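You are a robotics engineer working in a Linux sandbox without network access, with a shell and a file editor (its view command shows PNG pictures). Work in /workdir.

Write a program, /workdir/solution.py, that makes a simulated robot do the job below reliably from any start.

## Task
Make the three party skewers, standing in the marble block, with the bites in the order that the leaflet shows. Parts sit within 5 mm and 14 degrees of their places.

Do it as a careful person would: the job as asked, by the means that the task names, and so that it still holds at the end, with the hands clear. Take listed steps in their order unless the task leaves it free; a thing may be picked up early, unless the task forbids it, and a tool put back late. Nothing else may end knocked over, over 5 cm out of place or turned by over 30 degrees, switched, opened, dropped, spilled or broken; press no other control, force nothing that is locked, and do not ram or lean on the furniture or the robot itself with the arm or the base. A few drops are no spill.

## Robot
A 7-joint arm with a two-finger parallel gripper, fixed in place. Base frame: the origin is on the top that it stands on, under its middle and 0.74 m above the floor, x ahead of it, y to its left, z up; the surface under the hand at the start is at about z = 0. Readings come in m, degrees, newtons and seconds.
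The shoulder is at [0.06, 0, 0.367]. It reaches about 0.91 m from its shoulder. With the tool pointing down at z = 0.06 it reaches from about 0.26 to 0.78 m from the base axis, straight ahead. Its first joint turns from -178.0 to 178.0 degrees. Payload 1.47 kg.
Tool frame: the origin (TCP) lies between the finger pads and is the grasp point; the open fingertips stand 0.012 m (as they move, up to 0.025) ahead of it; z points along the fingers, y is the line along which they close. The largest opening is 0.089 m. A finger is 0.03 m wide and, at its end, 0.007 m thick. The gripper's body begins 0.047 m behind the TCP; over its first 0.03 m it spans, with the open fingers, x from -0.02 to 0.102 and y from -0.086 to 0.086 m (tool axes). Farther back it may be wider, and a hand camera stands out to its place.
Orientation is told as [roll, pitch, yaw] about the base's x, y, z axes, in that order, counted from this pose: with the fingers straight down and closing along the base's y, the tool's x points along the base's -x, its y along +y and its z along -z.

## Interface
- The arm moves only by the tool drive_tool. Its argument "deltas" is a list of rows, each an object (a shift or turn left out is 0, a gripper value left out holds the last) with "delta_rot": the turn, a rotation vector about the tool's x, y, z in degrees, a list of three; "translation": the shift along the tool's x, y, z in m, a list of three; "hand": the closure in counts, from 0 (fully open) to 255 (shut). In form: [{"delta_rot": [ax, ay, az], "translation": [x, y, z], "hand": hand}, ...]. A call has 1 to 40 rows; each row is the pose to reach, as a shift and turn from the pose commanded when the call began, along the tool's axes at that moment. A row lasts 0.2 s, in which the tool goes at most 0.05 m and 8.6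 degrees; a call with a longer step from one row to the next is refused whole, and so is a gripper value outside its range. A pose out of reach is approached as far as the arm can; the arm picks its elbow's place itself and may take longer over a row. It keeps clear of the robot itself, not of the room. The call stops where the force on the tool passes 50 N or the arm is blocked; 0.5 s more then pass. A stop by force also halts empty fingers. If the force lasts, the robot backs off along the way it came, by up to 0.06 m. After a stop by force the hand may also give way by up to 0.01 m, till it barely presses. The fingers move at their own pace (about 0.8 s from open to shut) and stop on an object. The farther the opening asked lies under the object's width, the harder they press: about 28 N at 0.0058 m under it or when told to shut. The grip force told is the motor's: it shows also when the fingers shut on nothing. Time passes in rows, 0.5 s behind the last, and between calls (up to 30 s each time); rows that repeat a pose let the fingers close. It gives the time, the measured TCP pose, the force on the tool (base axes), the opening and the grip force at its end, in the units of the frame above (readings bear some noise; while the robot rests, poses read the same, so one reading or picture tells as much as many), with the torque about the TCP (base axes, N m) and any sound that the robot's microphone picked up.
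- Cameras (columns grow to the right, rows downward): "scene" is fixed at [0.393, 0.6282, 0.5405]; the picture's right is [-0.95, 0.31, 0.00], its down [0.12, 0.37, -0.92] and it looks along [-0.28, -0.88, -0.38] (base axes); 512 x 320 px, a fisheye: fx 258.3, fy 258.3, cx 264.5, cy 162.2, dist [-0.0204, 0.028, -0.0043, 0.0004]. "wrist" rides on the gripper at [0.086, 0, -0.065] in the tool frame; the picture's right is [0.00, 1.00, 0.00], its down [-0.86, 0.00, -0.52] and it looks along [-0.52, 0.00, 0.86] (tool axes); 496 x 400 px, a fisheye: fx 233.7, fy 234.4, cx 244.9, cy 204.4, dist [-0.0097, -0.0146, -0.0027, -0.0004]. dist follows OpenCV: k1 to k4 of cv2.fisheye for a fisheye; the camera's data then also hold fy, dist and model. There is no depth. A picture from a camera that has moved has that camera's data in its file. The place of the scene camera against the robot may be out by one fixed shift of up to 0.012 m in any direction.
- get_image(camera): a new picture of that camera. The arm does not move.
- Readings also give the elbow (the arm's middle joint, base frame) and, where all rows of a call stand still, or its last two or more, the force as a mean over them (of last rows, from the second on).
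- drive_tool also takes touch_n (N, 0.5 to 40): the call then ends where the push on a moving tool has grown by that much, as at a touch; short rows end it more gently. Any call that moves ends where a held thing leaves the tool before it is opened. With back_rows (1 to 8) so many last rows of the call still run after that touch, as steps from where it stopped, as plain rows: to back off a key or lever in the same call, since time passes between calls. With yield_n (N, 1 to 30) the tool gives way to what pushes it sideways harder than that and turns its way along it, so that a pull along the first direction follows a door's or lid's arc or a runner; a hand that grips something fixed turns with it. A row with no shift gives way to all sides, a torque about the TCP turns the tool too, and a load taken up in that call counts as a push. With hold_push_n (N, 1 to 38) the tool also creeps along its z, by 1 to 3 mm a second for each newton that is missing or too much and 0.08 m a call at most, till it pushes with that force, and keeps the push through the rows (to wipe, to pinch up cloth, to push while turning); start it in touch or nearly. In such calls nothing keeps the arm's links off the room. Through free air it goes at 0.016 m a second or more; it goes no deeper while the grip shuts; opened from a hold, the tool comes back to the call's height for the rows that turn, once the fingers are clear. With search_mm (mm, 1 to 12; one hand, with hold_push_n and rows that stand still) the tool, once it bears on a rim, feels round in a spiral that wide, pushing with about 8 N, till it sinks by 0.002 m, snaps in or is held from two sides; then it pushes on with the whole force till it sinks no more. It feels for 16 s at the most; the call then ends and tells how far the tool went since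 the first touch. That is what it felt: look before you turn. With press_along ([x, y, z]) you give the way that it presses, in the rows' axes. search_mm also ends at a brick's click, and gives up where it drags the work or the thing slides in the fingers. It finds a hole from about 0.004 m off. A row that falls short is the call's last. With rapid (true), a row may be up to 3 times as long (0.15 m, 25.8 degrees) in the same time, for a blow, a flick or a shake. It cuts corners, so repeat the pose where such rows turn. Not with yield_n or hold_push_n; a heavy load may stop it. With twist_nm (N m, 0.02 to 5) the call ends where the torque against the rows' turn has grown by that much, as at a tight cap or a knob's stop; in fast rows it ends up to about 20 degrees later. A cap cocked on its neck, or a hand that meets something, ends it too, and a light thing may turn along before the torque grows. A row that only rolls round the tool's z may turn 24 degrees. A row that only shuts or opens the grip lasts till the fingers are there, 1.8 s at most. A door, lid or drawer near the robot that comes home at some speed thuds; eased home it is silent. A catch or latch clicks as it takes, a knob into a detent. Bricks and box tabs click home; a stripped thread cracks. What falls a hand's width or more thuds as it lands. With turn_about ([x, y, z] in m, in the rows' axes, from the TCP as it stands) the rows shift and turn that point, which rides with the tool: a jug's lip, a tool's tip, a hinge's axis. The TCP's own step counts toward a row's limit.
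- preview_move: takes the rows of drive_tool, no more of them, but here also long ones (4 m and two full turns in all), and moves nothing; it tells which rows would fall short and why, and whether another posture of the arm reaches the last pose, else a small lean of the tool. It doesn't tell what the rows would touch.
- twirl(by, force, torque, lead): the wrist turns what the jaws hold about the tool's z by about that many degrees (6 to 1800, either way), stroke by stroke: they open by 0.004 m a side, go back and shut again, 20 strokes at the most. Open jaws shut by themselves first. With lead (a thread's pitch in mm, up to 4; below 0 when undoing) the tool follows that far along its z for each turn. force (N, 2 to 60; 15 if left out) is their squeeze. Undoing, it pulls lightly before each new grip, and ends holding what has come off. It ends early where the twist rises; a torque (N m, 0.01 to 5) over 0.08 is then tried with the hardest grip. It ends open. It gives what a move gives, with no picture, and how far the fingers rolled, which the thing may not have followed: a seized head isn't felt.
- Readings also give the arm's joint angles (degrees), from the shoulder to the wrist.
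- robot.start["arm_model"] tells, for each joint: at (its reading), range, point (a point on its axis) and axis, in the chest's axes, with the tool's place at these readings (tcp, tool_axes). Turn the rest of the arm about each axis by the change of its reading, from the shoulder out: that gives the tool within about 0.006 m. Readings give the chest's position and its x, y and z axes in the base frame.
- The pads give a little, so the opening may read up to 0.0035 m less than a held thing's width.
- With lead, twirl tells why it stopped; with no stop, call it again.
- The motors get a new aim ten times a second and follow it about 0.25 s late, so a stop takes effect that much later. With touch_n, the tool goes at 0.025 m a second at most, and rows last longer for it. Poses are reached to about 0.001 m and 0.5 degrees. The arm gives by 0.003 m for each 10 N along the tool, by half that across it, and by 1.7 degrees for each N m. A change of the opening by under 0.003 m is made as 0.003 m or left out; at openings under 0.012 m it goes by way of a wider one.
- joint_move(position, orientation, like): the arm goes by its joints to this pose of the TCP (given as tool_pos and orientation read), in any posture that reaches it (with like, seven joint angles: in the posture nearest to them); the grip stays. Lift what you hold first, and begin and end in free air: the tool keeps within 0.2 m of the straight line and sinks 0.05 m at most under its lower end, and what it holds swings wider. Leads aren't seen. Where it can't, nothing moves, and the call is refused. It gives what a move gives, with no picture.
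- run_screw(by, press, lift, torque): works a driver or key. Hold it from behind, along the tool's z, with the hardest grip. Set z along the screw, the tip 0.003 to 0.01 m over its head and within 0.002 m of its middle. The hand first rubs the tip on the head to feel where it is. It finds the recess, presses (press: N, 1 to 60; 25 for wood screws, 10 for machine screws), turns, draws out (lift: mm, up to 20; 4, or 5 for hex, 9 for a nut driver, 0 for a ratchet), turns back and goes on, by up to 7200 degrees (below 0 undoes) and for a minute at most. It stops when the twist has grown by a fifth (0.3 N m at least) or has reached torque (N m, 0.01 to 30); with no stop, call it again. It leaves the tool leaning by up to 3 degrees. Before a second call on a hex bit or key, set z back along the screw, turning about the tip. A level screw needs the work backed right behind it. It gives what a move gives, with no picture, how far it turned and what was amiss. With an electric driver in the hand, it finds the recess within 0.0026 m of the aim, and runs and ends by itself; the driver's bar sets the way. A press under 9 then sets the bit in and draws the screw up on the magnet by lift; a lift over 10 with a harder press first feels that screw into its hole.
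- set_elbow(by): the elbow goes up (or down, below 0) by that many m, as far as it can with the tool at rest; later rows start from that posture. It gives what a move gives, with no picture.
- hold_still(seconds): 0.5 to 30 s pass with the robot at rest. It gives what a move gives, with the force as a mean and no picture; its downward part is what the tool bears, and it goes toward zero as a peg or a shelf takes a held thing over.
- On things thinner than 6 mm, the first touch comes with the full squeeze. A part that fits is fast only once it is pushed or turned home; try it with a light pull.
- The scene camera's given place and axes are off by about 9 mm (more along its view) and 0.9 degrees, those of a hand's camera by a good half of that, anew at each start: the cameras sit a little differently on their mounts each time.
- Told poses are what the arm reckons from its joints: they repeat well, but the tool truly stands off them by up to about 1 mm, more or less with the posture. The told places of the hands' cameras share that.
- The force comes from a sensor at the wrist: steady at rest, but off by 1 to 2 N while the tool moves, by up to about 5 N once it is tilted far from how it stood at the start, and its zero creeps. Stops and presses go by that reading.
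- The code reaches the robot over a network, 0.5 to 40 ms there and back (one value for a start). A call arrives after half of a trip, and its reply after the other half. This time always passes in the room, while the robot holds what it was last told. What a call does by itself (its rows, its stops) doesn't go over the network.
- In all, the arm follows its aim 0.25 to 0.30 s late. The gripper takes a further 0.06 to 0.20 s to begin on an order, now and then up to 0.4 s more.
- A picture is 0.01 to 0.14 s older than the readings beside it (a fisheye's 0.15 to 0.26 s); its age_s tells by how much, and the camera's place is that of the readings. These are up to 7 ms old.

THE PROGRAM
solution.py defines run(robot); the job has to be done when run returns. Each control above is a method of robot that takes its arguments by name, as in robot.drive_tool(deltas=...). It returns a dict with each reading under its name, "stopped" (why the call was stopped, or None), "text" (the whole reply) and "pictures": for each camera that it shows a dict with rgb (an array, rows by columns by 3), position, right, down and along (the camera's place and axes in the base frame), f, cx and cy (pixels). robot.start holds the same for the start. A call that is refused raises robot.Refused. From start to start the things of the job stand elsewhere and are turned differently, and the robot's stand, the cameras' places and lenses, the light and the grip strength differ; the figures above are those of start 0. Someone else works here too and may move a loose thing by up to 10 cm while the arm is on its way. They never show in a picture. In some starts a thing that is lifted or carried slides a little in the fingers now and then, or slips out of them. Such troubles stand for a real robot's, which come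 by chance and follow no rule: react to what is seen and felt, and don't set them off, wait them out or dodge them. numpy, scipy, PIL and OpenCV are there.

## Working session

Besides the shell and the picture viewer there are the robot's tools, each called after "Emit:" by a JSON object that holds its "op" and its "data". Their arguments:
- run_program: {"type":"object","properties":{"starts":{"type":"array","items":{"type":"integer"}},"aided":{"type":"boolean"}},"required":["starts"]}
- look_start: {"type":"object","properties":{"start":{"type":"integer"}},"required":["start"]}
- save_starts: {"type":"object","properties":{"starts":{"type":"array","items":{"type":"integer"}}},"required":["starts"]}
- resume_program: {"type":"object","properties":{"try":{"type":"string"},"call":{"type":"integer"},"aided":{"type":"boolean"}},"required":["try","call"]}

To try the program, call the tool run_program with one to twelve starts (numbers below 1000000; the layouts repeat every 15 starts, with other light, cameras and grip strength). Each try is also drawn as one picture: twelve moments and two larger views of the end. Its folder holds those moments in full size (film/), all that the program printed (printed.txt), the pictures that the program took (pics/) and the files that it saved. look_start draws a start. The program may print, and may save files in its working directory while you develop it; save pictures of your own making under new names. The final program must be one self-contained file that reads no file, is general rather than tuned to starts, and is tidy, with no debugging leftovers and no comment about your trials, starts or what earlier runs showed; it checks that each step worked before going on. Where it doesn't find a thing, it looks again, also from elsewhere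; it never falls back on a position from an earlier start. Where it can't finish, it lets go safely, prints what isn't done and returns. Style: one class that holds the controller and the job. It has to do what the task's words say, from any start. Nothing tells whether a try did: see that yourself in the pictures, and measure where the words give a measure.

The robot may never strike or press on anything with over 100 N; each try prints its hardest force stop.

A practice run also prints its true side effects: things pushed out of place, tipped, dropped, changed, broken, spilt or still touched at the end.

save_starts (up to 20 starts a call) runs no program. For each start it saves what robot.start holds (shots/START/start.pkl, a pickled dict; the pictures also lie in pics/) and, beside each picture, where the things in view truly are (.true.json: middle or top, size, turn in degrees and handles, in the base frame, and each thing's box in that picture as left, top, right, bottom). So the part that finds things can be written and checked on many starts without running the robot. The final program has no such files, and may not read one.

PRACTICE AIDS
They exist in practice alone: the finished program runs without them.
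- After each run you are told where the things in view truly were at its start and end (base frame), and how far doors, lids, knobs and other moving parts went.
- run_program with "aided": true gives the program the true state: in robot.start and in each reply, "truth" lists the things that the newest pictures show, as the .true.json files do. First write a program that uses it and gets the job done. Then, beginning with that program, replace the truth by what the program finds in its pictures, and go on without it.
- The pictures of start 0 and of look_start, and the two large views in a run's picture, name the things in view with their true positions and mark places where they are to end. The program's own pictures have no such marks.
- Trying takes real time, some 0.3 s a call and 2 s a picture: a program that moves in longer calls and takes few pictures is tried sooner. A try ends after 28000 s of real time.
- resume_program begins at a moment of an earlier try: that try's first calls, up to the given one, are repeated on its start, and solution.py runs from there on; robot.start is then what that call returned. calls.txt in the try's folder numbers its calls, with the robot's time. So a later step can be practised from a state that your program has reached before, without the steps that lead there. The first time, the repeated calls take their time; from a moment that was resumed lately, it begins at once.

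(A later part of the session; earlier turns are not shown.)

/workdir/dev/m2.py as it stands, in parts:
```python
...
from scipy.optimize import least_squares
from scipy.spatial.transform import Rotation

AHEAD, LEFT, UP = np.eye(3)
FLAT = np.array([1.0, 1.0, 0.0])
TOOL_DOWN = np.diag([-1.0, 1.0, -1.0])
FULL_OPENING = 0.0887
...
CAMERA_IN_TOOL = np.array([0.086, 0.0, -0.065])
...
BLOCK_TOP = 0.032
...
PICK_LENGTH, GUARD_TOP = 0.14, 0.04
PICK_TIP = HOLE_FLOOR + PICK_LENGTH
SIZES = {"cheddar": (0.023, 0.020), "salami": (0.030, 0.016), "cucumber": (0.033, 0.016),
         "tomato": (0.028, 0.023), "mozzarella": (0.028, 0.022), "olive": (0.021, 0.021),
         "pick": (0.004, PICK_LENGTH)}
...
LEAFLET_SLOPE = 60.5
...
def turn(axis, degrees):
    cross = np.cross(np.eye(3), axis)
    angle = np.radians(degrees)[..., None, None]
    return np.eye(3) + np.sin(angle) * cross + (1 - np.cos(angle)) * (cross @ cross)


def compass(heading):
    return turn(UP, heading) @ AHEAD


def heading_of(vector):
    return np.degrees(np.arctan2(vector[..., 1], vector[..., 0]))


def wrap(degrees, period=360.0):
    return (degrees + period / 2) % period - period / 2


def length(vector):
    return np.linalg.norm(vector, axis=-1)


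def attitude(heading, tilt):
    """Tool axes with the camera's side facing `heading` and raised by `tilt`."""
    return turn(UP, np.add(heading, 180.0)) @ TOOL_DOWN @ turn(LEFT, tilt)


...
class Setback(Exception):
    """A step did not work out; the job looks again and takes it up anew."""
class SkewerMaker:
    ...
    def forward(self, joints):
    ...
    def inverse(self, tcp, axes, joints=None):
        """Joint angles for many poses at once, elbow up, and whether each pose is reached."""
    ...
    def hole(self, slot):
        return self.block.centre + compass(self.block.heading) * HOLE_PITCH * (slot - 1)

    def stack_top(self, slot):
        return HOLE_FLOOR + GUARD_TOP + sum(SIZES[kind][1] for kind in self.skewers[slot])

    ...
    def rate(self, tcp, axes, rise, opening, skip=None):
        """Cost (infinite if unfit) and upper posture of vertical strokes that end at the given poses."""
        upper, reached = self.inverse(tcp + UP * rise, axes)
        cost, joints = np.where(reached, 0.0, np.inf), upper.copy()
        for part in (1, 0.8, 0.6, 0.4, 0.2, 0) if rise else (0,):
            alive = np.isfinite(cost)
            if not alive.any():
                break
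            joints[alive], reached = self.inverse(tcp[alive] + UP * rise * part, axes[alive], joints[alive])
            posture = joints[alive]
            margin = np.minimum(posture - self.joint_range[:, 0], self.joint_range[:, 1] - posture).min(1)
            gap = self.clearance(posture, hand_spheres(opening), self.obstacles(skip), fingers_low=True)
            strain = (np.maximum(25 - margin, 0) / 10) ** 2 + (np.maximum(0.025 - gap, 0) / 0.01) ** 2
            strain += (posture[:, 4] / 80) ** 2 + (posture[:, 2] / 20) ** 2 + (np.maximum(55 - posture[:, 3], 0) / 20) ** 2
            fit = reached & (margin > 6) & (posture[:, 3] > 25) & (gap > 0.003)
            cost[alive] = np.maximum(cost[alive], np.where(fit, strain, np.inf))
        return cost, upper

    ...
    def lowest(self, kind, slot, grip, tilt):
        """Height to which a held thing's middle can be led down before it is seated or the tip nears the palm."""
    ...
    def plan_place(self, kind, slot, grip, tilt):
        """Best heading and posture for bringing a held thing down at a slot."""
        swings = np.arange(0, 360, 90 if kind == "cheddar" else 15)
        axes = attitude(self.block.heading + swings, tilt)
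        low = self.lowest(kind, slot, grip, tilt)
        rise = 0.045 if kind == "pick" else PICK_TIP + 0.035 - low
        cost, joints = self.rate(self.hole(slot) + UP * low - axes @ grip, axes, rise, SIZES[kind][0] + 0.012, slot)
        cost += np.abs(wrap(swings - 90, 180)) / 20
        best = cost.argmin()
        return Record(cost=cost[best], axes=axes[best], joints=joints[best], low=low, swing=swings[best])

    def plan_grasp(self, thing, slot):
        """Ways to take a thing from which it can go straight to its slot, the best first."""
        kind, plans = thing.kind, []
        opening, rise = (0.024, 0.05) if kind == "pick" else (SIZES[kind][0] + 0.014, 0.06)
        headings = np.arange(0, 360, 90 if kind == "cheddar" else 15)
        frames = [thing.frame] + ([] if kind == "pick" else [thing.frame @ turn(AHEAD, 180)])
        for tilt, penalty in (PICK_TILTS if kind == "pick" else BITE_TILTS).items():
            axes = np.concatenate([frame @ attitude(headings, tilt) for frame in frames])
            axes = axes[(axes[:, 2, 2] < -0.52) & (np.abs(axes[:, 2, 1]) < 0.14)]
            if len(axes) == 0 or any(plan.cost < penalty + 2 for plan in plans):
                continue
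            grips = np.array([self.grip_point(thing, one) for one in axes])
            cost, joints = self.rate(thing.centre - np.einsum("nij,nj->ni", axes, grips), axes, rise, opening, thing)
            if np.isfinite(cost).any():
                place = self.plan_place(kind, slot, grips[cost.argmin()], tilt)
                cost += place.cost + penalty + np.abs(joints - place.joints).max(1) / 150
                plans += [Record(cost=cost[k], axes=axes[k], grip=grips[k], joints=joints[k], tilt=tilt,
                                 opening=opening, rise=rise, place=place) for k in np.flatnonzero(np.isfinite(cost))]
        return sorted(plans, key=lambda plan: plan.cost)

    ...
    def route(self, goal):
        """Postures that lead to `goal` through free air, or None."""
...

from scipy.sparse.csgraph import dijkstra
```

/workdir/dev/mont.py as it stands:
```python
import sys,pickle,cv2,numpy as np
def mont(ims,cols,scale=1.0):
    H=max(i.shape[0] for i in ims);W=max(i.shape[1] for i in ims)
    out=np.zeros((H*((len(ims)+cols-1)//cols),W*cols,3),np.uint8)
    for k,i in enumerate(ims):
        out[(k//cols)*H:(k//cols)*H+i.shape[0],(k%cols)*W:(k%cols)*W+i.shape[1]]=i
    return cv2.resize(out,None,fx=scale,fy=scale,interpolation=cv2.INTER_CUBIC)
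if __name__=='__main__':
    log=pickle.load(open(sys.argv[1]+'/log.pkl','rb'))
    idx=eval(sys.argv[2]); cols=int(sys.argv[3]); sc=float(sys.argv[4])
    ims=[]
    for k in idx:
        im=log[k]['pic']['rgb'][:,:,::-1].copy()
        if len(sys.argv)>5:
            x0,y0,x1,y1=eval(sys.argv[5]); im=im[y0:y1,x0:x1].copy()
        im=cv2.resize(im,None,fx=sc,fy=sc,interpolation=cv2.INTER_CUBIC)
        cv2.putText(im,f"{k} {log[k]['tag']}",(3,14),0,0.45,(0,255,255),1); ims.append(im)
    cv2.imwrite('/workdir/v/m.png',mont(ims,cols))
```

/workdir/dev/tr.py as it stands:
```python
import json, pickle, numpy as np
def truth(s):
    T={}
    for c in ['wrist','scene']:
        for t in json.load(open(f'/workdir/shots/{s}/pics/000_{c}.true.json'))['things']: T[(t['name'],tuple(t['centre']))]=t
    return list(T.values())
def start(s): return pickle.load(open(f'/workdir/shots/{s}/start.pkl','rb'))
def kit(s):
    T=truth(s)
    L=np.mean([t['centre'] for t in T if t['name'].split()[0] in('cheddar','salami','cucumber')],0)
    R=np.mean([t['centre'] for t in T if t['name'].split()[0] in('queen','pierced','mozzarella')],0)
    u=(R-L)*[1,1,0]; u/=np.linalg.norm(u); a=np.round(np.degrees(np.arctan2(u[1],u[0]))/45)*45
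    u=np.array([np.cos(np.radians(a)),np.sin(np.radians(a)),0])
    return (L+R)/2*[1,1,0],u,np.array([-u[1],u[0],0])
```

```bash
cd /workdir; python3 - <<'E'
s=open('dev/m2.py').read()
s=s.replace("\nfrom scipy.sparse.csgraph import dijkstra\n","")
s=s.replace("from scipy.spatial.transform","from scipy.sparse.csgraph import dijkstra\nfrom scipy.spatial.transform")
s+='''
    # Motion

    def read(self, reply):
        self.reply = reply
        self.tcp = np.array(reply["tool_pos"])
        self.axes = Rotation.from_euler("xyz", reply["orientation"], degrees=True).as_matrix() @ TOOL_DOWN
        self.joints = np.array(reply["joint angles"])
        self.opening = reply["grip_width"]

    def drive(self, tcp, axes=None, step=0.02, **stops):
        """Move along a straight line and tell whether the end was reached."""
        axes = self.aim_axes if axes is None else axes
        shift = self.aim_axes.T @ (tcp - self.aim)
        spin = Rotation.from_matrix(self.aim_axes.T @ axes).as_rotvec(degrees=True)
        count = int(np.ceil(max(length(shift) / step, length(spin) / 6, 1)))
        rows = [{"translation": (shift * k / count).tolist(), "delta_rot": (spin * k / count).tolist()}
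                for k in range(1, count + 1)]
        self.read(self.robot.drive_tool(deltas=rows + rows[-1:], **stops))
        arrived = not self.reply["stopped"] and length(self.tcp - tcp) < 0.004
        part = 1 if arrived else np.clip((self.tcp - self.aim) @ (tcp - self.aim) / (shift @ shift + 1e-12), 0, 1)
        self.aim = self.aim + part * (tcp - self.aim)
        self.aim_axes = self.aim_axes @ Rotation.from_rotvec(part * spin, degrees=True).as_matrix()
        if length(self.aim - self.tcp) > 0.004:
            self.aim, self.aim_axes = self.tcp, self.axes
        return arrived

    def set_opening(self, width):
        counts = int(np.clip(round(255 * (1 - width / FULL_OPENING)), 0, 255))
        self.read(self.robot.drive_tool(deltas=[{"hand": counts}]))

    def travel(self, goal):
        """Go to a posture by the joints, round all that is known to stand in the way."""
        stops = self.route(goal)
        if not stops:
            raise Setback("no free way")
        for joints in stops:
            tcp, axes, _, _ = self.forward(joints[None])
            orientation = Rotation.from_matrix(axes[0] @ TOOL_DOWN).as_euler("xyz", degrees=True)
            try:
                self.read(self.robot.joint_move(position=tcp[0].tolist(), orientation=orientation.tolist(), like=joints.tolist()))
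            except self.robot.Refused as refusal:
                raise Setback(f"a move was refused: {refusal}")
            if self.reply["stopped"]:
                self.aim, self.aim_axes = self.tcp, self.axes
                raise Setback(self.reply["stopped"])
            self.aim, self.aim_axes = tcp[0], axes[0]
'''
open('dev/m2.py','w').write(s)
E
OMP_NUM_THREADS=1 python3 dev/t_plan.py "range(0,15,2)" > /tmp/a.txt & OMP_NUM_THREADS=1 python3 dev/t_plan.py "range(1,15,2)" > /tmp/b.txt; wait; cat /tmp/a.txt /tmp/b.txt
```

```text
0 3.6 pick c0.3/0.0 t0 s270 r11 | pick c0.6/0.0 t0 s270 r12 | pick c1.5/0.0 t10 s270 r12 | cucu c1.8/1.2 t30 s285 r22 | sala c2.3/1.4 t30 s270 r22 | ched c2.6/1.0 t30 s270 r22 | mozz c5.5/0.9 t-30 s105 r22 | ched c1.9/0.8 t30 s270 r22 | sala c1.8/1.1 t30 s255 r22 | toma c3.1/0.9 t30 s285 r22 | cucu c2.1/1.6 t30 s270 r22 | mozz c4.2/1.0 t30 s255 r12 | oliv c4.5/0.2 t-30 s90 r22 | toma c5.7/1.4 t-30 s90 r12 | oliv c3.1/0.3 t30 s270 r22
2 3.5 pick c0.8/0.6 t0 s90 r11 | pick c0.3/0.0 t0 s270 r22 | pick c0.4/0.0 t0 s270 r22 | cucu c4.7/1.9 t30 s285 r22 | sala c6.3/1.3 t-30 s90 r22 | ched c6.0/0.8 t30 s270 r22 | mozz c2.3/1.3 t30 s285 r22 | ched c6.2/0.8 t-30 s90 r22 | sala c4.6/1.0 t30 s255 r12 | toma c1.8/1.1 t30 s285 r22 | cucu c5.9/1.6 t-30 s90 r22 | mozz c1.8/0.9 t30 s255 r22 | oliv c0.9/0.5 t30 s270 r22 | toma c2.0/1.4 t30 s270 r12 | oliv c0.8/0.3 t30 s270 r22
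4 4.5 pick c0.3/0.0 t0 s90 r12 | pick c0.3/0.0 t0 s90 r22 | pick c0.4/0.0 t0 s270 r22 | cucu c5.5/1.1 t-30 s105 r22 | sala c5.8/1.2 t-30 s90 r22 | ched c5.2/0.7 t-30 s90 r22 | mozz c3.5/2.5 t30 s300 r22 | ched c7.5/0.7 t-30 s90 r22 | sala c5.2/0.8 t-30 s75 r22 | toma c2.8/2.3 t30 s300 r22 | cucu c5.9/1.5 t-30 s90 r22 | mozz c2.6/1.8 t30 s105 r12 | oliv c2.5/2.2 t30 s300 r22 | toma c3.8/3.3 t30 s90 r21 | oliv c2.2/1.5 t30 s90 r11
6 3.5 pick c0.2/0.0 t0 s270 r12 | pick c0.2/0.0 t0 s270 r22 | pick c0.3/0.0 t0 s270 r22 | cucu c2.3/1.2 t30 s285 r22 | sala c4.9/1.3 t30 s270 r22 | ched c3.9/0.7 t30 s270 r22 | mozz c1.8/0.9 t30 s285 r22 | ched NONE [0.14  0.224] | sala c3.2/1.1 t30 s255 r22 | toma c1.5/0.9 t30 s285 r22 | cucu c5.9/1.6 t-30 s90 r22 | mozz c1.9/1.1 t30 s255 r22 | oliv c1.0/0.6 t30 s270 r22 | toma c2.1/1.4 t30 s270 r22 | oliv c0.9/0.2 t30 s270 r22
8 4.4 pick c0.3/0.0 t0 s270 r11 | pick c1.5/0.6 t10 s270 r12 | pick c3.0/1.0 t20 s270 r12 | cucu c2.3/1.7 t30 s75 r22 | sala c4.6/3.0 t30 s270 r22 | ched c5.0/4.3 t30 s270 r22 | mozz c5.4/0.9 t-30 s105 r12 | ched c2.9/2.1 t30 s270 r22 | sala c3.3/2.7 t30 s255 r21 | toma c5.0/1.3 t30 s75 r22 | cucu c3.0/2.5 t30 s270 r22 | mozz c3.7/2.1 t30 s255 r12 | oliv c4.6/0.2 t-30 s90 r22 | toma c5.9/2.0 t30 s270 r12 | oliv c4.2/1.5 t30 s255 r12
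10 3.8 pick c0.2/0.0 t0 s90 r12 | pick c0.3/0.0 t0 s90 r22 | pick c0.4/0.0 t0 s90 r22 | cucu c5.7/2.0 t30 s285 r22 | sala c6.1/1.3 t-30 s90 r22 | ched c5.3/0.7 t-30 s90 r22 | mozz c2.5/1.5 t30 s285 r22 | ched NONE [0.17  0.129] | sala c5.2/0.8 t-30 s75 r22 | toma c1.9/1.3 t30 s285 r21 | cucu c6.1/1.6 t-30 s90 r22 | mozz c1.9/1.2 t30 s270 r12 | oliv c1.5/1.0 t30 s285 r22 | toma c2.2/1.7 t30 s270 r12 | oliv c0.7/0.3 t30 s270 r22
12 3.8 pick c0.2/0.0 t0 s90 r12 | pick c0.3/0.0 t0 s90 r22 | pick c0.4/0.0 t0 s90 r22 | cucu c4.9/2.0 t30 s285 r22 | sala c5.9/1.2 t-30 s90 r22 | ched c5.3/0.7 t-30 s90 r22 | mozz c2.6/1.5 t30 s285 r21 | ched c5.5/0.7 t-30 s90 r22 | sala c5.5/1.3 t30 s270 r22 | toma c1.9/1.3 t30 s285 r21 | cucu c5.8/1.6 t-30 s90 r22 | mozz c2.0/1.2 t30 s270 r12 | oliv c1.6/1.1 t30 s285 r22 | toma c2.4/1.8 t30 s270 r12 | oliv c0.8/0.3 t30 s270 r22
14 4.0 pick c0.2/0.0 t0 s270 r12 | pick c0.3/0.0 t0 s90 r22 | pick c0.4/0.0 t0 s270 r22 | cucu c5.1/1.9 t30 s285 r22 | sala c5.7/1.2 t-30 s90 r22 | ched c5.2/0.7 t-30 s90 r22 | mozz c2.5/1.5 t30 s285 r22 | ched c5.7/0.7 t-30 s90 r22 | sala c5.5/1.3 t30 s270 r22 | toma c1.9/1.3 t30 s285 r11 | cucu c5.9/1.5 t-30 s90 r22 | mozz c1.9/1.2 t30 s270 r12 | oliv c1.6/1.1 t30 s285 r22 | toma c2.5/1.8 t30 s270 r12 | oliv c0.8/0.3 t30 s270 r22
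1 5.1 pick c3.2/2.5 t10 s240 r11 | pick c2.4/1.5 t10 s285 r12 | pick c1.9/0.9 t10 s270 r22 | cucu c5.6/1.1 t-30 s105 r22 | sala c6.6/1.2 t-30 s90 r22 | ched c5.4/0.7 t-30 s90 r22 | mozz c5.8/4.6 t30 s330 r21 | ched c5.8/0.6 t-30 s90 r22 | sala c5.3/0.8 t-30 s75 r22 | toma c4.5/4.0 t30 s330 r11 | cucu c6.0/1.5 t-30 s90 r22 | mozz c3.9/3.3 t30 s135 r11 | oliv c4.2/3.6 t30 s330 r22 | toma c4.3/3.8 t30 s330 r11 | oliv c3.5/3.1 t30 s285 r11
3 3.6 pick c0.3/0.0 t0 s90 r11 | pick c0.5/0.0 t0 s90 r12 | pick c1.1/0.1 t0 s270 r12 | cucu c2.0/1.3 t30 s285 r22 | sala c2.5/1.4 t30 s270 r22 | ched c2.5/1.6 t30 s270 r22 | mozz c5.5/0.9 t-30 s105 r22 | ched c1.8/0.8 t30 s270 r22 | sala c1.8/1.1 t30 s255 r21 | toma c3.0/0.9 t30 s285 r12 | cucu c2.1/1.6 t30 s270 r22 | mozz c3.8/1.0 t30 s255 r12 | oliv c4.5/0.2 t-30 s90 r22 | toma c5.7/1.4 t-30 s90 r22 | oliv c3.0/0.5 t30 s270 r22
5 4.0 pick c0.2/0.0 t0 s270 r12 | pick c0.3/0.0 t0 s270 r22 | pick c0.4/0.0 t0 s270 r22 | cucu c4.4/1.4 t30 s285 r22 | sala c5.9/1.3 t-30 s90 r22 | ched c5.3/0.7 t-30 s90 r22 | mozz c2.0/1.0 t30 s285 r22 | ched c5.7/0.7 t-30 s90 r22 | sala c5.2/0.8 t-30 s75 r22 | toma c1.6/1.0 t30 s285 r22 | cucu c5.9/1.6 t-30 s90 r22 | mozz c1.7/1.0 t30 s255 r22 | oliv c1.0/0.5 t30 s270 r22 | toma c2.0/1.4 t30 s270 r22 | oliv c0.7/0.3 t30 s270 r22
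7 3.7 pick c0.5/0.3 t0 s90 r21 | pick c0.3/0.0 t0 s90 r12 | pick c0.4/0.0 t0 s270 r22 | cucu c5.0/2.0 t30 s285 r22 | sala c6.3/1.3 t-30 s90 r22 | ched c5.4/0.8 t-30 s90 r22 | mozz c2.5/1.4 t30 s285 r22 | ched c9.5/0.7 t-30 s90 r22 | sala c5.1/1.3 t30 s255 r22 | toma c1.8/1.2 t30 s285 r21 | cucu c5.8/1.6 t-30 s90 r22 | mozz c2.0/1.2 t30 s255 r12 | oliv c1.4/0.9 t30 s270 r22 | toma c2.1/1.5 t30 s270 r22 | oliv c0.8/0.3 t30 s270 r22
9 4.1 pick c0.3/0.0 t0 s90 r12 | pick c0.3/0.0 t0 s90 r22 | pick c0.4/0.0 t0 s90 r22 | cucu c5.6/2.5 t30 s300 r22 | sala c5.9/1.2 t-30 s90 r22 | ched c5.2/0.7 t-30 s90 r22 | mozz c3.1/2.0 t30 s300 r22 | ched c5.7/0.7 t-30 s90 r22 | sala c5.7/1.6 t30 s105 r22 | toma c2.4/1.8 t30 s300 r11 | cucu c5.8/1.5 t-30 s90 r22 | mozz c2.2/1.5 t30 s270 r12 | oliv c2.0/1.6 t30 s285 r22 | toma c3.0/2.5 t30 s270 r12 | oliv c0.9/0.5 t30 s270 r12
11 3.8 pick c0.2/0.0 t0 s90 r12 | pick c0.3/0.0 t0 s90 r22 | pick c0.4/0.0 t0 s90 r22 | cucu c4.9/1.7 t30 s285 r22 | sala c5.8/1.2 t-30 s90 r22 | ched c5.3/0.7 t-30 s90 r22 | mozz c2.3/1.3 t30 s285 r22 | ched c5.6/0.7 t-30 s90 r22 | sala c5.2/0.8 t-30 s75 r22 | toma c1.7/1.2 t30 s285 r21 | cucu c5.9/1.6 t-30 s90 r22 | mozz c1.9/1.2 t30 s270 r12 | oliv c1.5/1.0 t30 s285 r22 | toma c2.4/1.7 t30 s270 r12 | oliv c0.7/0.2 t30 s270 r12
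13 3.4 pick c0.4/0.0 t0 s270 r11 | pick c0.6/0.0 t0 s270 r12 | pick c1.5/0.0 t10 s270 r12 | cucu c1.9/1.3 t30 s285 r22 | sala c2.4/1.4 t30 s270 r22 | ched c3.1/1.5 t30 s270 r22 | mozz c5.6/0.9 t-30 s105 r22 | ched c1.9/0.8 t30 s270 r22 | sala c1.8/1.0 t30 s255 r21 | toma c3.4/0.9 t30 s285 r22 | cucu c2.1/1.6 t30 s270 r22 | mozz c4.1/1.0 t30 s255 r12 | oliv c4.5/0.2 t-30 s90 r22 | toma c5.7/1.4 t-30 s90 r22 | oliv c3.5/0.5 t30 s270 r22
```

```bash
cd /workdir; python3 - <<'E'
s=open('dev/m2.py').read()
s=s.replace('''        """Cost (infinite if unfit) and upper posture of vertical strokes that end at the given poses."""
        upper, reached = self.inverse(tcp + UP * rise, axes)
        cost, joints = np.where(reached, 0.0, np.inf), upper.copy()
        for part in (1, 0.8, 0.6, 0.4, 0.2, 0) if rise else (0,):''','''        """Cost (infinite if unfit) and upper posture of straight strokes that end at the given poses."""
        upper, reached = self.inverse(tcp + rise, axes)
        cost, joints = np.where(reached, 0.0, np.inf), upper.copy()
        for part in (1, 0.8, 0.6, 0.4, 0.2, 0) if np.any(rise) else (0,):''')
s=s.replace("self.inverse(tcp[alive] + UP * rise * part, axes[alive], joints[alive])","self.inverse((tcp + rise * part)[alive], axes[alive], joints[alive])")
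s=s.replace("rise = 0.045 if kind == \"pick\" else PICK_TIP + 0.035 - low","rise = UP * (0.045 if kind == \"pick\" else PICK_TIP + 0.035 - low)")
s=s.replace('''opening, rise = (0.024, 0.05) if kind == "pick" else (SIZES[kind][0] + 0.014, 0.06)''','''opening = 0.024 if kind == "pick" else SIZES[kind][0] + 0.014''')
s=s.replace('''            cost, joints = self.rate(thing.centre''','''            rise = -0.06 * axes[:, :, 2]
            cost, joints = self.rate(thing.centre''')
s=s.replace("opening=opening, rise=rise, place","opening=opening, rise=rise[k], place")
open('dev/m2.py','w').write(s)
E
OMP_NUM_THREADS=1 python3 dev/t_plan.py "range(0,15,2)" > /tmp/a.txt & OMP_NUM_THREADS=1 python3 dev/t_plan.py "range(1,15,2)" > /tmp/b.txt; wait; cat /tmp/a.txt /tmp/b.txt | tr '|' '\n' | grep -E "NONE|None|c[7-9]\.|c1[0-9]|^[0-9]"
```

```text
0 3.8 pick c0.3/0.0 t0 s270 r11 
2 3.9 pick c0.8/0.6 t0 s90 r11 
4 4.6 pick c0.3/0.0 t0 s90 r11 
6 3.8 pick c0.2/0.0 t0 s270 r11 
8 4.7 pick c0.3/0.0 t0 s270 r11 
10 4.3 pick c0.2/0.0 t0 s90 r11 
 ched c8.8/0.4 t-38 s90 r22 
12 4.3 pick c0.2/0.0 t0 s90 r11 
14 4.1 pick c0.2/0.0 t0 s270 r11 
1 5.2 pick c3.2/2.5 t10 s240 r11 
3 3.4 pick c0.3/0.0 t0 s90 r11 
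5 4.8 pick c0.2/0.0 t0 s270 r11 
7 3.8 pick c0.5/0.3 t0 s90 r21 
 ched c8.6/0.7 t-30 s90 r22 
9 4.6 pick c0.3/0.0 t0 s90 r11 
11 4.3 pick c0.2/0.0 t0 s90 r11 
13 3.5 pick c0.4/0.0 t0 s270 r11 
```

```bash
cd /workdir; cat > dev/a1.py <<'E'

import pickle, time
np.set_printoptions(precision=4, suppress=True, linewidth=200)
NAMES={'cheddar cube':'cheddar','salami chunk':'salami','cucumber chunk':'cucumber','pierced tomato':'tomato','mozzarella pearl':'mozzarella','queen olive':'olive','party pick':'pick'}
RECIPE=[['cucumber','mozzarella','tomato','olive'],['salami','cheddar','cucumber','tomato'],['cheddar','salami','mozzarella','olive']]
VIEW = np.array([-0.516, 0, 0.857])

class Aided(SkewerMaker):
    def read(self, reply):
        SkewerMaker.read(self, reply)
        if 'heard' in reply.get('text', '') or reply.get('stopped'):
            print('   !!', reply['clock'], reply.get('stopped'), [l for l in reply['text'].split('\n') if 'heard' in l], reply['tool_pos'], reply['ft_force'], reply['grip_width'], reply['gripper_force'])

    def pic(self, tag, **info):
        r = self.robot.get_image(camera='wrist')
        self.truth = r['truth']
        self.log.append(dict(tag=tag, pic=r['pictures']['wrist'], truth=r['truth'], last={k: v for k, v in self.reply.items() if k not in ('pictures', 'truth')}, aim=(self.aim, self.aim_axes),
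                             skewers=[None if s is None else list(s) for s in self.skewers], **info))
        for t in r['truth']:
            if t['name'] == 'marble block':
                c = np.array(t['centre']) * FLAT
                if self.block and length(c - self.block.centre) > 0.003: print('   BLOCK MOVED', c - self.block.centre, tag)
                self.block = Record(centre=c, heading=t['yaw'] if not self.block else self.block.heading + wrap(t['yaw'] - self.block.heading, 180))
        return r['truth']

    def seen(self, kind, near):
        c = [t for t in self.truth if NAMES.get(t['name']) == kind]
        return min(c, key=lambda t: length(np.array(t['centre']) - near), default=None)

    def merge(self):
        for t in self.truth:
            if t['name'] in NAMES and not any(l.kind == NAMES[t['name']] and length(l.centre - t['centre']) < 0.02 for l in self.loose):
                self.loose.append(Record(kind=NAMES[t['name']], centre=np.array(t['centre']), frame=turn(UP, t['yaw']), floor=0.004))

    def view(self, point, distance, headings, tilts, lowest=0.0):
        axes = np.concatenate([attitude(np.array(headings, float), t) for t in tilts])
        tcp = point - axes @ (CAMERA_IN_TOOL + distance * VIEW)
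        tcp[:, 2] = np.maximum(tcp[:, 2], lowest)
        cost, joints = self.rate(tcp, axes, np.zeros(3), self.opening)
        cost += np.abs(joints - self.joints).max(1) / 100
        if np.isfinite(cost.min()):
            self.travel(joints[cost.argmin()]); self.read(self.robot.hold_still(seconds=0.5))
            return True

    def survey(self):
        self.truth = self.robot.start['truth']; self.merge()
        b = [t for t in self.truth if t['name'] == 'marble block']
        self.drive(self.aim * FLAT + UP * 0.33)
        centre = np.array(b[0]['centre']) * FLAT if b else np.array([0.4, 0, 0])
        h = b[0]['yaw'] if b else 0
        self.view(centre, 0.4, h + np.array([90, -90, 75, -75, 105, -105]), (20,), 0.32); self.pic('over'); self.merge()
        t = [t for t in self.truth if 'leaflet' in t['name']][0]; print(t)
        v = compass(t['yaw'] + 90)
        if v @ (t['centre'] - centre) < 0: v = -v
        self.leaflet = Record(foot=np.array(t['centre']) * FLAT - v * 0.096, heading=heading_of(v) - 90)
        self.block.heading = self.leaflet.heading + wrap(self.block.heading - self.leaflet.heading, 180)
        flat = turn(UP, self.leaflet.heading)
        for side in (-1, 1):
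            self.view(self.block.centre + flat @ [0.27 * side, 0, 0], 0.3, np.arange(0, 360, 30), (20,), 0.2); self.pic('tray'); self.merge()
        panel = self.leaflet.foot + flat @ turn(AHEAD, LEAFLET_SLOPE) @ [0.05, 0.08, 0]
        self.view(panel, 0.22, self.leaflet.heading + np.array([-90, -75, -105, -60, -120]), (-20,-10)); self.pic('leaflet')
        for h, t, d in ((270, 0, .2), (270, 35, .17), (180, 15, .2), (90, 0, .2), (90, -25, .2), (0, 15, .2)):
            if self.view(self.block.centre + UP * 0.03, d, self.block.heading + h + np.array([0, -20, 20]), (t,)): self.pic('cal')
        print(len(self.loose), 'things', self.reply['clock'])

    def report(self, tag):
        th = self.held; believed = self.tcp + self.axes @ th.grip; t = self.seen(th.kind, believed)
        if t is None: print('  ', tag, 'not seen'); return None
        print('  ', tag, 't', self.reply['clock'], 'true-believed world', np.round((t['centre'] - believed) * 1000, 1), 'tool', np.round(self.axes.T @ (t['centre'] - believed) * 1000, 1), 'tilt', t['tilt'], 'yaw', t['yaw'], 'w', self.opening, self.reply['gripper_force'], 'z', t['centre'][2])
        return t

    def take(self, kind, slot):
        for attempt in range(3):
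            thing = min((t for t in self.loose if t.kind == kind), key=lambda t: length(t.centre - self.block.centre))
            plans = self.plan_grasp(thing, slot)
            if not plans: raise Setback('no plan')
            plan = plans[0]
            print(kind, slot, thing.centre, 'tilt', plan.tilt, 'cost', round(plan.cost, 1), 'J', np.round(plan.joints))
            self.set_opening(plan.opening); self.travel(plan.joints)
            print('   J err', np.round(self.joints - plan.joints, 1), 'pos err', np.round((self.tcp - self.aim) * 1000, 1))
            self.pic('pre', kind=kind, tilt=plan.tilt); t = self.seen(kind, thing.centre)
            moved = length(t['centre'] - thing.centre)
            if moved > 0.003: print('   MOVED', t, thing.centre)
            thing.centre, thing.frame = np.array(t['centre']), turn(UP, t['yaw'])
            if moved > 0.003: continue
            goal = thing.centre - plan.axes @ plan.grip
            self.drive(goal + plan.rise * 0.4); self.drive(goal, step=0.006, touch_n=4)
            print('   J', np.round(self.joints), 'pos err', np.round((self.tcp - goal) * 1000, 1))
            self.pic('at', kind=kind, tilt=plan.tilt); t = self.seen(kind, thing.centre)
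            if t is not None and length(t['centre'] - thing.centre) > 0.004:
                print('   MOVED LATE', t); thing.centre = np.array(t['centre']); self.drive(goal + plan.rise); continue
            self.set_opening(0 if kind == 'pick' else SIZES[kind][0] - 0.002)
            thing.grip, thing.in_hand, thing.tilt = plan.grip, plan.axes.T @ thing.frame, plan.tilt
            self.held = thing; self.pic('grip', kind=kind, tilt=plan.tilt, grip=plan.grip); self.report('grip')
            ok = self.drive(self.aim + (UP * 0.04 if kind == 'pick' else plan.rise), step=0.012)
            self.pic('lift', kind=kind, tilt=plan.tilt, grip=plan.grip); self.report('lift')
            if not ok: raise Setback('lift ' + str(self.reply['stopped']))
            return plan
        raise Setback('moved')

    def place(self, plan, slot):
        th = self.held; kind = th.kind; place = self.plan_place(kind, slot, th.grip, th.tilt)
        self.travel(place.joints); info = dict(kind=kind, tilt=th.tilt, grip=plan.grip, slot=slot)
        self.pic('over', **info); t = self.report('over')
        if t is not None and length(t['centre'] - self.tcp) > 0.08: raise Setback('lost')
        if t is not None and length(self.axes.T @ (t['centre'] - self.tcp) - th.grip) > 0.0025: th.grip = self.axes.T @ (t['centre'] - self.tcp); print('   SLID')
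        target = self.hole(slot)
        if kind == 'pick':
            top = BLOCK_TOP + PICK_LENGTH / 2
            self.drive(target + UP * (top + 0.004) - self.aim_axes @ th.grip); self.pic('near', **info)
            for off in ([0, 0], [1, 0], [0, 1], [-1, 0], [0, -1], [1, 1], [-1, 1], [-1, -1], [1, -1]):
                self.drive(target + np.r_[off, 0] * 0.0013 + UP * (top + 0.004) - self.aim_axes @ th.grip)
                self.drive(self.aim - UP * 0.031, step=0.004, touch_n=3)
                z = (self.tcp + self.axes @ th.grip)[2] - PICK_LENGTH / 2; print('   probe', off, 'foot z', round(z, 4))
                if z < 0.014: break
                self.drive(self.aim + UP * 0.004)
        else:
            tip = self.seen('pick', target + UP * 0.078); print('   pick', np.round((tip['centre'] - target) * 1000, 1), tip['tilt'])
            over = target + UP * (PICK_TIP + 0.006 + SIZES[kind][1] / 2) - self.aim_axes @ th.grip
            self.drive(over + self.aim_axes[:, 1] * 0.03 + UP * 0.004); self.pic('side', **info)
            self.drive(over); self.pic('near', **info); self.report('near')
            ok = self.drive(self.aim - UP * (SIZES[kind][1] + 0.016), step=0.004, touch_n=3)
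            self.pic('in', **info); self.report('in')
            if not ok: raise Setback('hit tip')
            low = self.lowest(kind, slot, th.grip, th.tilt)
            self.drive(target + UP * low - self.aim_axes @ th.grip, step=0.005, touch_n=3)
        self.pic('down', **info); self.report('down')
        self.set_opening(0.024 if kind == 'pick' else SIZES[kind][0] + 0.012)
        self.loose = [t for t in self.loose if t is not th]; self.held = None
        if kind == 'pick': self.skewers[slot] = []
        else: self.skewers[slot].append(kind)
        self.drive(self.aim * FLAT + UP * (PICK_TIP + 0.04)); self.pic('done', **info)
        t = self.seen(kind, target + UP * (0.078 if kind == 'pick' else self.stack_top(slot))); print('   done', t and (np.round((t['centre'] - target) * 1000, 1), t['tilt'], round(wrap(t['yaw'] - self.block.heading, 90))))

    def job(self):
        self.log = []
        self.survey()
        for kind, slot in [('pick', k) for k in range(3)] + [(RECIPE[k][l], k) for l in range(4) for k in range(3)]:
            for attempt in range(2):
                if kind != 'pick' and self.skewers[slot] is None: break
                try:
                    self.place(self.take(kind, slot), slot); break
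                except Setback as e:
                    print('  SETBACK', e); th = self.held
                    self.pic('setback', kind=kind)
                    if th is None: break
                    here = self.tcp.copy(); self.drive(self.aim * FLAT + UP * max(self.aim[2], 0.2)); self.pic('setback2', kind=kind)
                    print('  ', [t for t in self.truth if NAMES.get(t['name']) == kind])
                    if self.reply['gripper_force'] > 1 and self.opening > 0.002: return
                    self.held = None; self.loose = [t for t in self.loose if t is not th]
                    self.set_opening(0.08); self.view(here * FLAT, 0.3, np.arange(0, 360, 30), (20,), 0.2); self.pic('search', kind=kind)
                    print('  ', [t for t in self.truth if NAMES.get(t['name']) == kind])
                    self.truth = [t for t in self.truth if t['tilt'] < 10 and t['centre'][2] < 0.02]; self.merge()
                    if not any(t.kind == kind for t in self.loose): break
        self.view(self.block.centre + UP * 0.08, 0.22, self.block.heading + np.array([-90, -75, -105]), (-20, -10)); self.pic('end')

def run(robot):
    m = Aided(robot)
    try: m.job()
    finally: pickle.dump(m.log, open('log.pkl', 'wb'))
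E
cat dev/m2.py dev/a1.py > solution.py
```

```text
(no output)
```

Emit:
{"op": "run_program", "data": {"starts": [10], "aided": true}}

```text
start 10: the program crashed; ended at 4 s after 4 calls; force stops 0; side effects: none; picture: runs/010_start10/film.png
truly, at the start (base frame, m): marble block middle [0.437, -0.067, 0.016], turned -51.0 degrees; party pick middle [0.301, 0.238, 0.074], turned -48.0 degrees; cucumber chunk middle [0.214, 0.08, 0.012], turned -48.0 degrees; mozzarella pearl middle [0.61, -0.267, 0.015], turned -46.0 degrees; pierced tomato middle [0.656, -0.315, 0.016], turned -46.0 degrees; queen olive middle [0.565, -0.219, 0.015], turned -46.0 degrees; party pick middle [0.341, 0.193, 0.074], turned -48.0 degrees; salami chunk middle [0.258, 0.031, 0.012], turned -48.0 degrees; cheddar cube middle [0.17, 0.129, 0.014], turned -48.0 degrees; cucumber chunk middle [0.322, 0.088, 0.012], turned -48.0 degrees; pierced tomato middle [0.63, -0.157, 0.016], turned -46.0 degrees; party pick middle [0.381, 0.149, 0.074], turned -48.0 degrees; cheddar cube middle [0.278, 0.137, 0.014], turned -48.0 degrees; salami chunk middle [0.234, 0.186, 0.012], turned -48.0 degrees; mozzarella pearl middle [0.721, -0.253, 0.015], turned -46.0 degrees; queen olive middle [0.675, -0.205, 0.015], turned -46.0 degrees
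truly, at the end (base frame, m): marble block middle [0.437, -0.067, 0.016], turned -51.0 degrees; party pick middle [0.301, 0.238, 0.074], turned -48.0 degrees; cucumber chunk middle [0.214, 0.08, 0.012], turned -48.0 degrees; mozzarella pearl middle [0.61, -0.267, 0.015], turned -46.0 degrees; pierced tomato middle [0.656, -0.315, 0.016], turned -46.0 degrees; queen olive middle [0.565, -0.219, 0.015], turned -46.0 degrees; party pick middle [0.341, 0.193, 0.074], turned -48.0 degrees; salami chunk middle [0.258, 0.031, 0.012], turned -48.0 degrees; cheddar cube middle [0.17, 0.129, 0.014], turned -48.0 degrees; cucumber chunk middle [0.322, 0.088, 0.012], turned -48.0 degrees; pierced tomato middle [0.63, -0.157, 0.016], turned -46.0 degrees; party pick middle [0.381, 0.149, 0.074], turned -48.0 degrees; cheddar cube middle [0.278, 0.137, 0.014], turned -48.0 degrees; salami chunk middle [0.234, 0.186, 0.012], turned -48.0 degrees; mozzarella pearl middle [0.721, -0.253, 0.015], turned -46.0 degrees; queen olive middle [0.675, -0.205, 0.015], turned -46.0 degrees
Traceback (most recent call last):
  File "solution.py", line 496, in run
    try: m.job()
         ~~~~~^^
  File "solution.py", line 474, in job
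    self.survey()
    ~~~~~~~~~~~^^
  File "solution.py", line 389, in survey
    t = [t for t in self.truth if 'leaflet' in t['name']][0]; print(t)
        ~~~~~~~~~~~~~~~~~~~~~~~~~~~~~~~~~~~~~~~~~~~~~~~~~^^^
IndexError: list index out of range
```

```bash
cd /workdir; python3 - <<'E'
import pickle
L=pickle.load(open('runs/010_start10/log.pkl','rb'))
print([t['name'] for t in L[0]['truth']], L[0]['truth'][0])
E
python3 dev/mont.py runs/010_start10 "[0]" 1 1.6; python3 -c "
import sys; sys.path.insert(0,'dev')
from tr import *
for s in range(15):
    for k in range(s,55,15):
        t=[t for t in truth(k) if 'leaflet' in t['name']]
        if t: print(s,t[0]['centre'],t[0]['yaw'],t[0]['size']); break
"
```

```text
['marble block', 'party pick', 'cucumber chunk', 'mozzarella pearl', 'pierced tomato', 'queen olive', 'party pick', 'salami chunk', 'cheddar cube', 'cucumber chunk', 'pierced tomato', 'party pick', 'cheddar cube', 'salami chunk', 'mozzarella pearl', 'queen olive'] {'name': 'marble block', 'centre': [0.437, -0.067, 0.016], 'size': [0.21, 0.075, 0.032], 'yaw': -51.0, 'tilt': 0, 'foot_top_z': [0.0, 0.032]}
```

View /workdir/v/m.png

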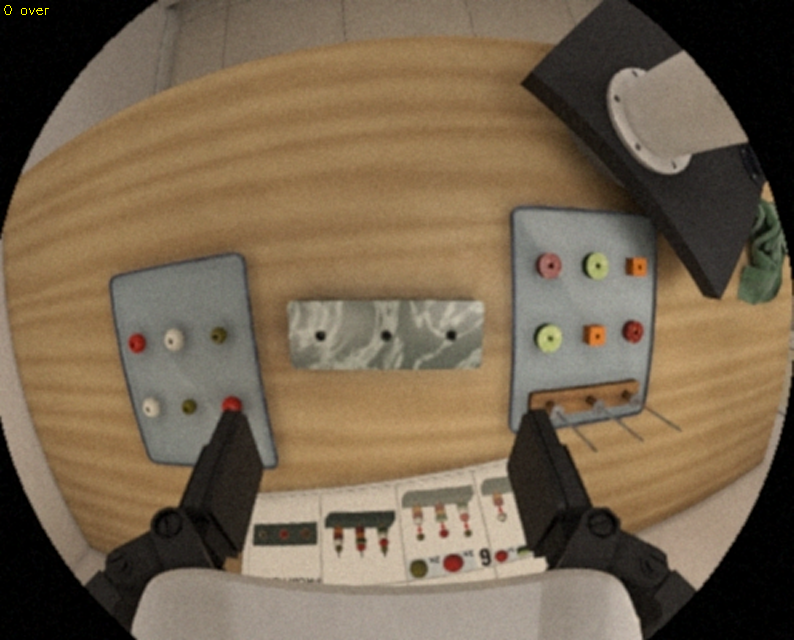

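```bash
cd /workdir; python3 - <<'E'
s=open('dev/a1.py').read()
a=s.index("        t = [t for t in self.truth if 'leaflet'"); b=s.index("        self.block.heading = self.leaflet")
s=s[:a]+'''        h = np.round(np.median([t['yaw'] for t in self.truth if t['name'] in NAMES]) / 45) * 45
        self.leaflet = Record(foot=self.block.centre + compass(h + 90) * 0.18, heading=h)
'''+s[b:]
open('dev/a1.py','w').write(s)
E
cat dev/m2.py dev/a1.py > solution.py
```

```text
(no output)
```

Emit:
{"op": "run_program", "data": {"starts": [10], "aided": true}}

```text
start 10: the program ran to its end; ended at 418 s after 422 calls; force stops 0; side effects: none; picture: runs/011_start10/film.png
truly, at the start (base frame, m): marble block middle [0.437, -0.067, 0.016], turned -51.0 degrees; party pick middle [0.301, 0.238, 0.074], turned -48.0 degrees; cucumber chunk middle [0.214, 0.08, 0.012], turned -48.0 degrees; mozzarella pearl middle [0.61, -0.267, 0.015], turned -46.0 degrees; pierced tomato middle [0.656, -0.315, 0.016], turned -46.0 degrees; queen olive middle [0.565, -0.219, 0.015], turned -46.0 degrees; party pick middle [0.341, 0.193, 0.074], turned -48.0 degrees; salami chunk middle [0.258, 0.031, 0.012], turned -48.0 degrees; cheddar cube middle [0.17, 0.129, 0.014], turned -48.0 degrees; cucumber chunk middle [0.322, 0.088, 0.012], turned -48.0 degrees; pierced tomato middle [0.63, -0.157, 0.016], turned -46.0 degrees; party pick middle [0.381, 0.149, 0.074], turned -48.0 degrees; cheddar cube middle [0.278, 0.137, 0.014], turned -48.0 degrees; salami chunk middle [0.234, 0.186, 0.012], turned -48.0 degrees; mozzarella pearl middle [0.721, -0.253, 0.015], turned -46.0 degrees; queen olive middle [0.675, -0.205, 0.015], turned -46.0 degrees
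truly, at the end (base frame, m): marble block middle [0.437, -0.067, 0.016], turned -51.0 degrees; party pick middle [0.481, -0.121, 0.078], turned -51.0 degrees; cucumber chunk middle [0.437, -0.067, 0.092], turned -36.0 degrees; mozzarella pearl middle [0.392, -0.012, 0.075], turned -142.0 degrees; pierced tomato middle [0.437, -0.066, 0.112], turned -81.0 degrees; queen olive middle [0.393, -0.013, 0.12], turned -36.0 degrees; party pick middle [0.437, -0.067, 0.078], turned -108.0 degrees; salami chunk middle [0.437, -0.066, 0.056], turned 39.0 degrees; cheddar cube middle [0.437, -0.066, 0.074], turned -51.0 degrees; cucumber chunk middle [0.392, -0.012, 0.056], turned -97.0 degrees; pierced tomato middle [0.393, -0.013, 0.098], turned -52.0 degrees; party pick middle [0.392, -0.012, 0.078], turned -104.0 degrees; cheddar cube middle [0.482, -0.121, 0.058], turned -51.0 degrees; salami chunk middle [0.481, -0.121, 0.076], turned -112.0 degrees; mozzarella pearl middle [0.481, -0.121, 0.095], turned -111.0 degrees; queen olive middle [0.481, -0.121, 0.117], turned -80.0 degrees
6] tool [0.5 1.  1. ] tilt 0 yaw -46.0 w 0.0204 2.6 z 0.066
   over t 362.1 true-believed world [-1.1  0.1 -0.7] tool [0.1 0.9 0.9] tilt 0 yaw -36.0 w 0.0204 2.4 z 0.182
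   pick [-0.8  0.4 78. ] 0
   near t 364.5 true-believed world [-0.6 -0.3 -0.5] tool [0.2 0.3 0.8] tilt 0 yaw -36.0 w 0.0204 2.7 z 0.164
   in t 367.3 true-believed world [-1.2 -0.4 -0.7] tool [0.5 0.8 1.1] tilt 0 yaw -36.0 w 0.0204 1.6 z 0.127
   down t 368.4 true-believed world [-0.4 -0.5  0.2] tool [0.6 0.1 0.2] tilt 0 yaw -36.0 w 0.0204 2.8 z 0.12
   done (array([  0.2,  -0.6, 120. ]), 0, 15)
tomato 1 [ 0.656 -0.315  0.016] tilt 30 cost 2.2 J [-15.  58.  -3.  72. -34.  55. 111.]
   J err [ 0.5  0.1 -0.8 -0.2  0.8  0.1 -0.3] pos err [-0.1 -0.4  0.3]
   J [-16.  66.  -6.  68. -33.  50. 110.] pos err [ 0.4 -0.6  0. ]
   grip t 379.0 true-believed world [-0.9  0.   0. ] tool [0.2 0.9 0.1] tilt 0 yaw -46.0 w 0.0265 1.2 z 0.016
   lift t 380.8 true-believed world [-0.3  0.   0.1] tool [ 0.1  0.3 -0.1] tilt 0 yaw -46.0 w 0.0265 0.8 z 0.068
   over t 383.4 true-believed world [-0.1 -0.1 -0.1] tool [ 0.1 -0.   0.2] tilt 0 yaw -81.0 w 0.0265 0.1 z 0.183
   pick [ 0.  0. 78.] 0
   near t 385.8 true-believed world [-0.5  0.4  0.2] tool [ 0.2  0.6 -0.1] tilt 0 yaw -81.0 w 0.0265 0.7 z 0.166
   in t 388.6 true-believed world [ 0.  -0.4 -0.3] tool [ 0.  -0.3  0.4] tilt 0 yaw -81.0 w 0.0265 0.7 z 0.126
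   down t 390.2 true-believed world [ 0.  -0.2  0.9] tool [ 0.5 -0.2 -0.7] tilt 0 yaw -81.0 w 0.0265 0.8 z 0.112
   done (array([  0.,   1., 112.]), 0, -30)
olive 2 [ 0.675 -0.205  0.015] tilt 30 cost 0.7 J [ -5.  58.  -3.  72. -32.  60. 118.]
   J err [ 0.3  0.3 -0.3 -0.3  0.1  0.1 -0.1] pos err [ 0.1 -0.2 -0.8]
   J [ -6.  64.  -5.  71. -32.  54. 118.] pos err [ 0.1 -0.3  0.3]
   grip t 400.7 true-believed world [-0.3  0.4 -0.4] tool [-0.4  0.3  0.2] tilt 0 yaw -46.0 w 0.02 1.3 z 0.015
   lift t 402.5 true-believed world [-0.3  0.5 -1.1] tool [-0.9  0.4  0.7] tilt 0 yaw -46.0 w 0.02 1.1 z 0.066
   over t 405.1 true-believed world [ 0.2  0.7 -1.2] tool [-1.1  0.4  0.7] tilt 0 yaw -81.0 w 0.02 1.0 z 0.182
   pick [-0.2  0.6 78. ] 0
   near t 407.4 true-believed world [ 0.1  1.1 -0.7] tool [-1.   0.8  0.2] tilt 0 yaw -81.0 w 0.02 1.8 z 0.164
   in t 410.2 true-believed world [ 0.1  0.9 -0.7] tool [-0.9  0.6  0.2] tilt 0 yaw -81.0 w 0.02 1.1 z 0.127
   down t 411.6 true-believed world [-0.2  0.6  0.1] tool [-0.1  0.6 -0.2] tilt 0 yaw -80.0 w 0.02 1.4 z 0.117
   done (array([ -0.2,   0.6, 117. ]), 0, -29)
```

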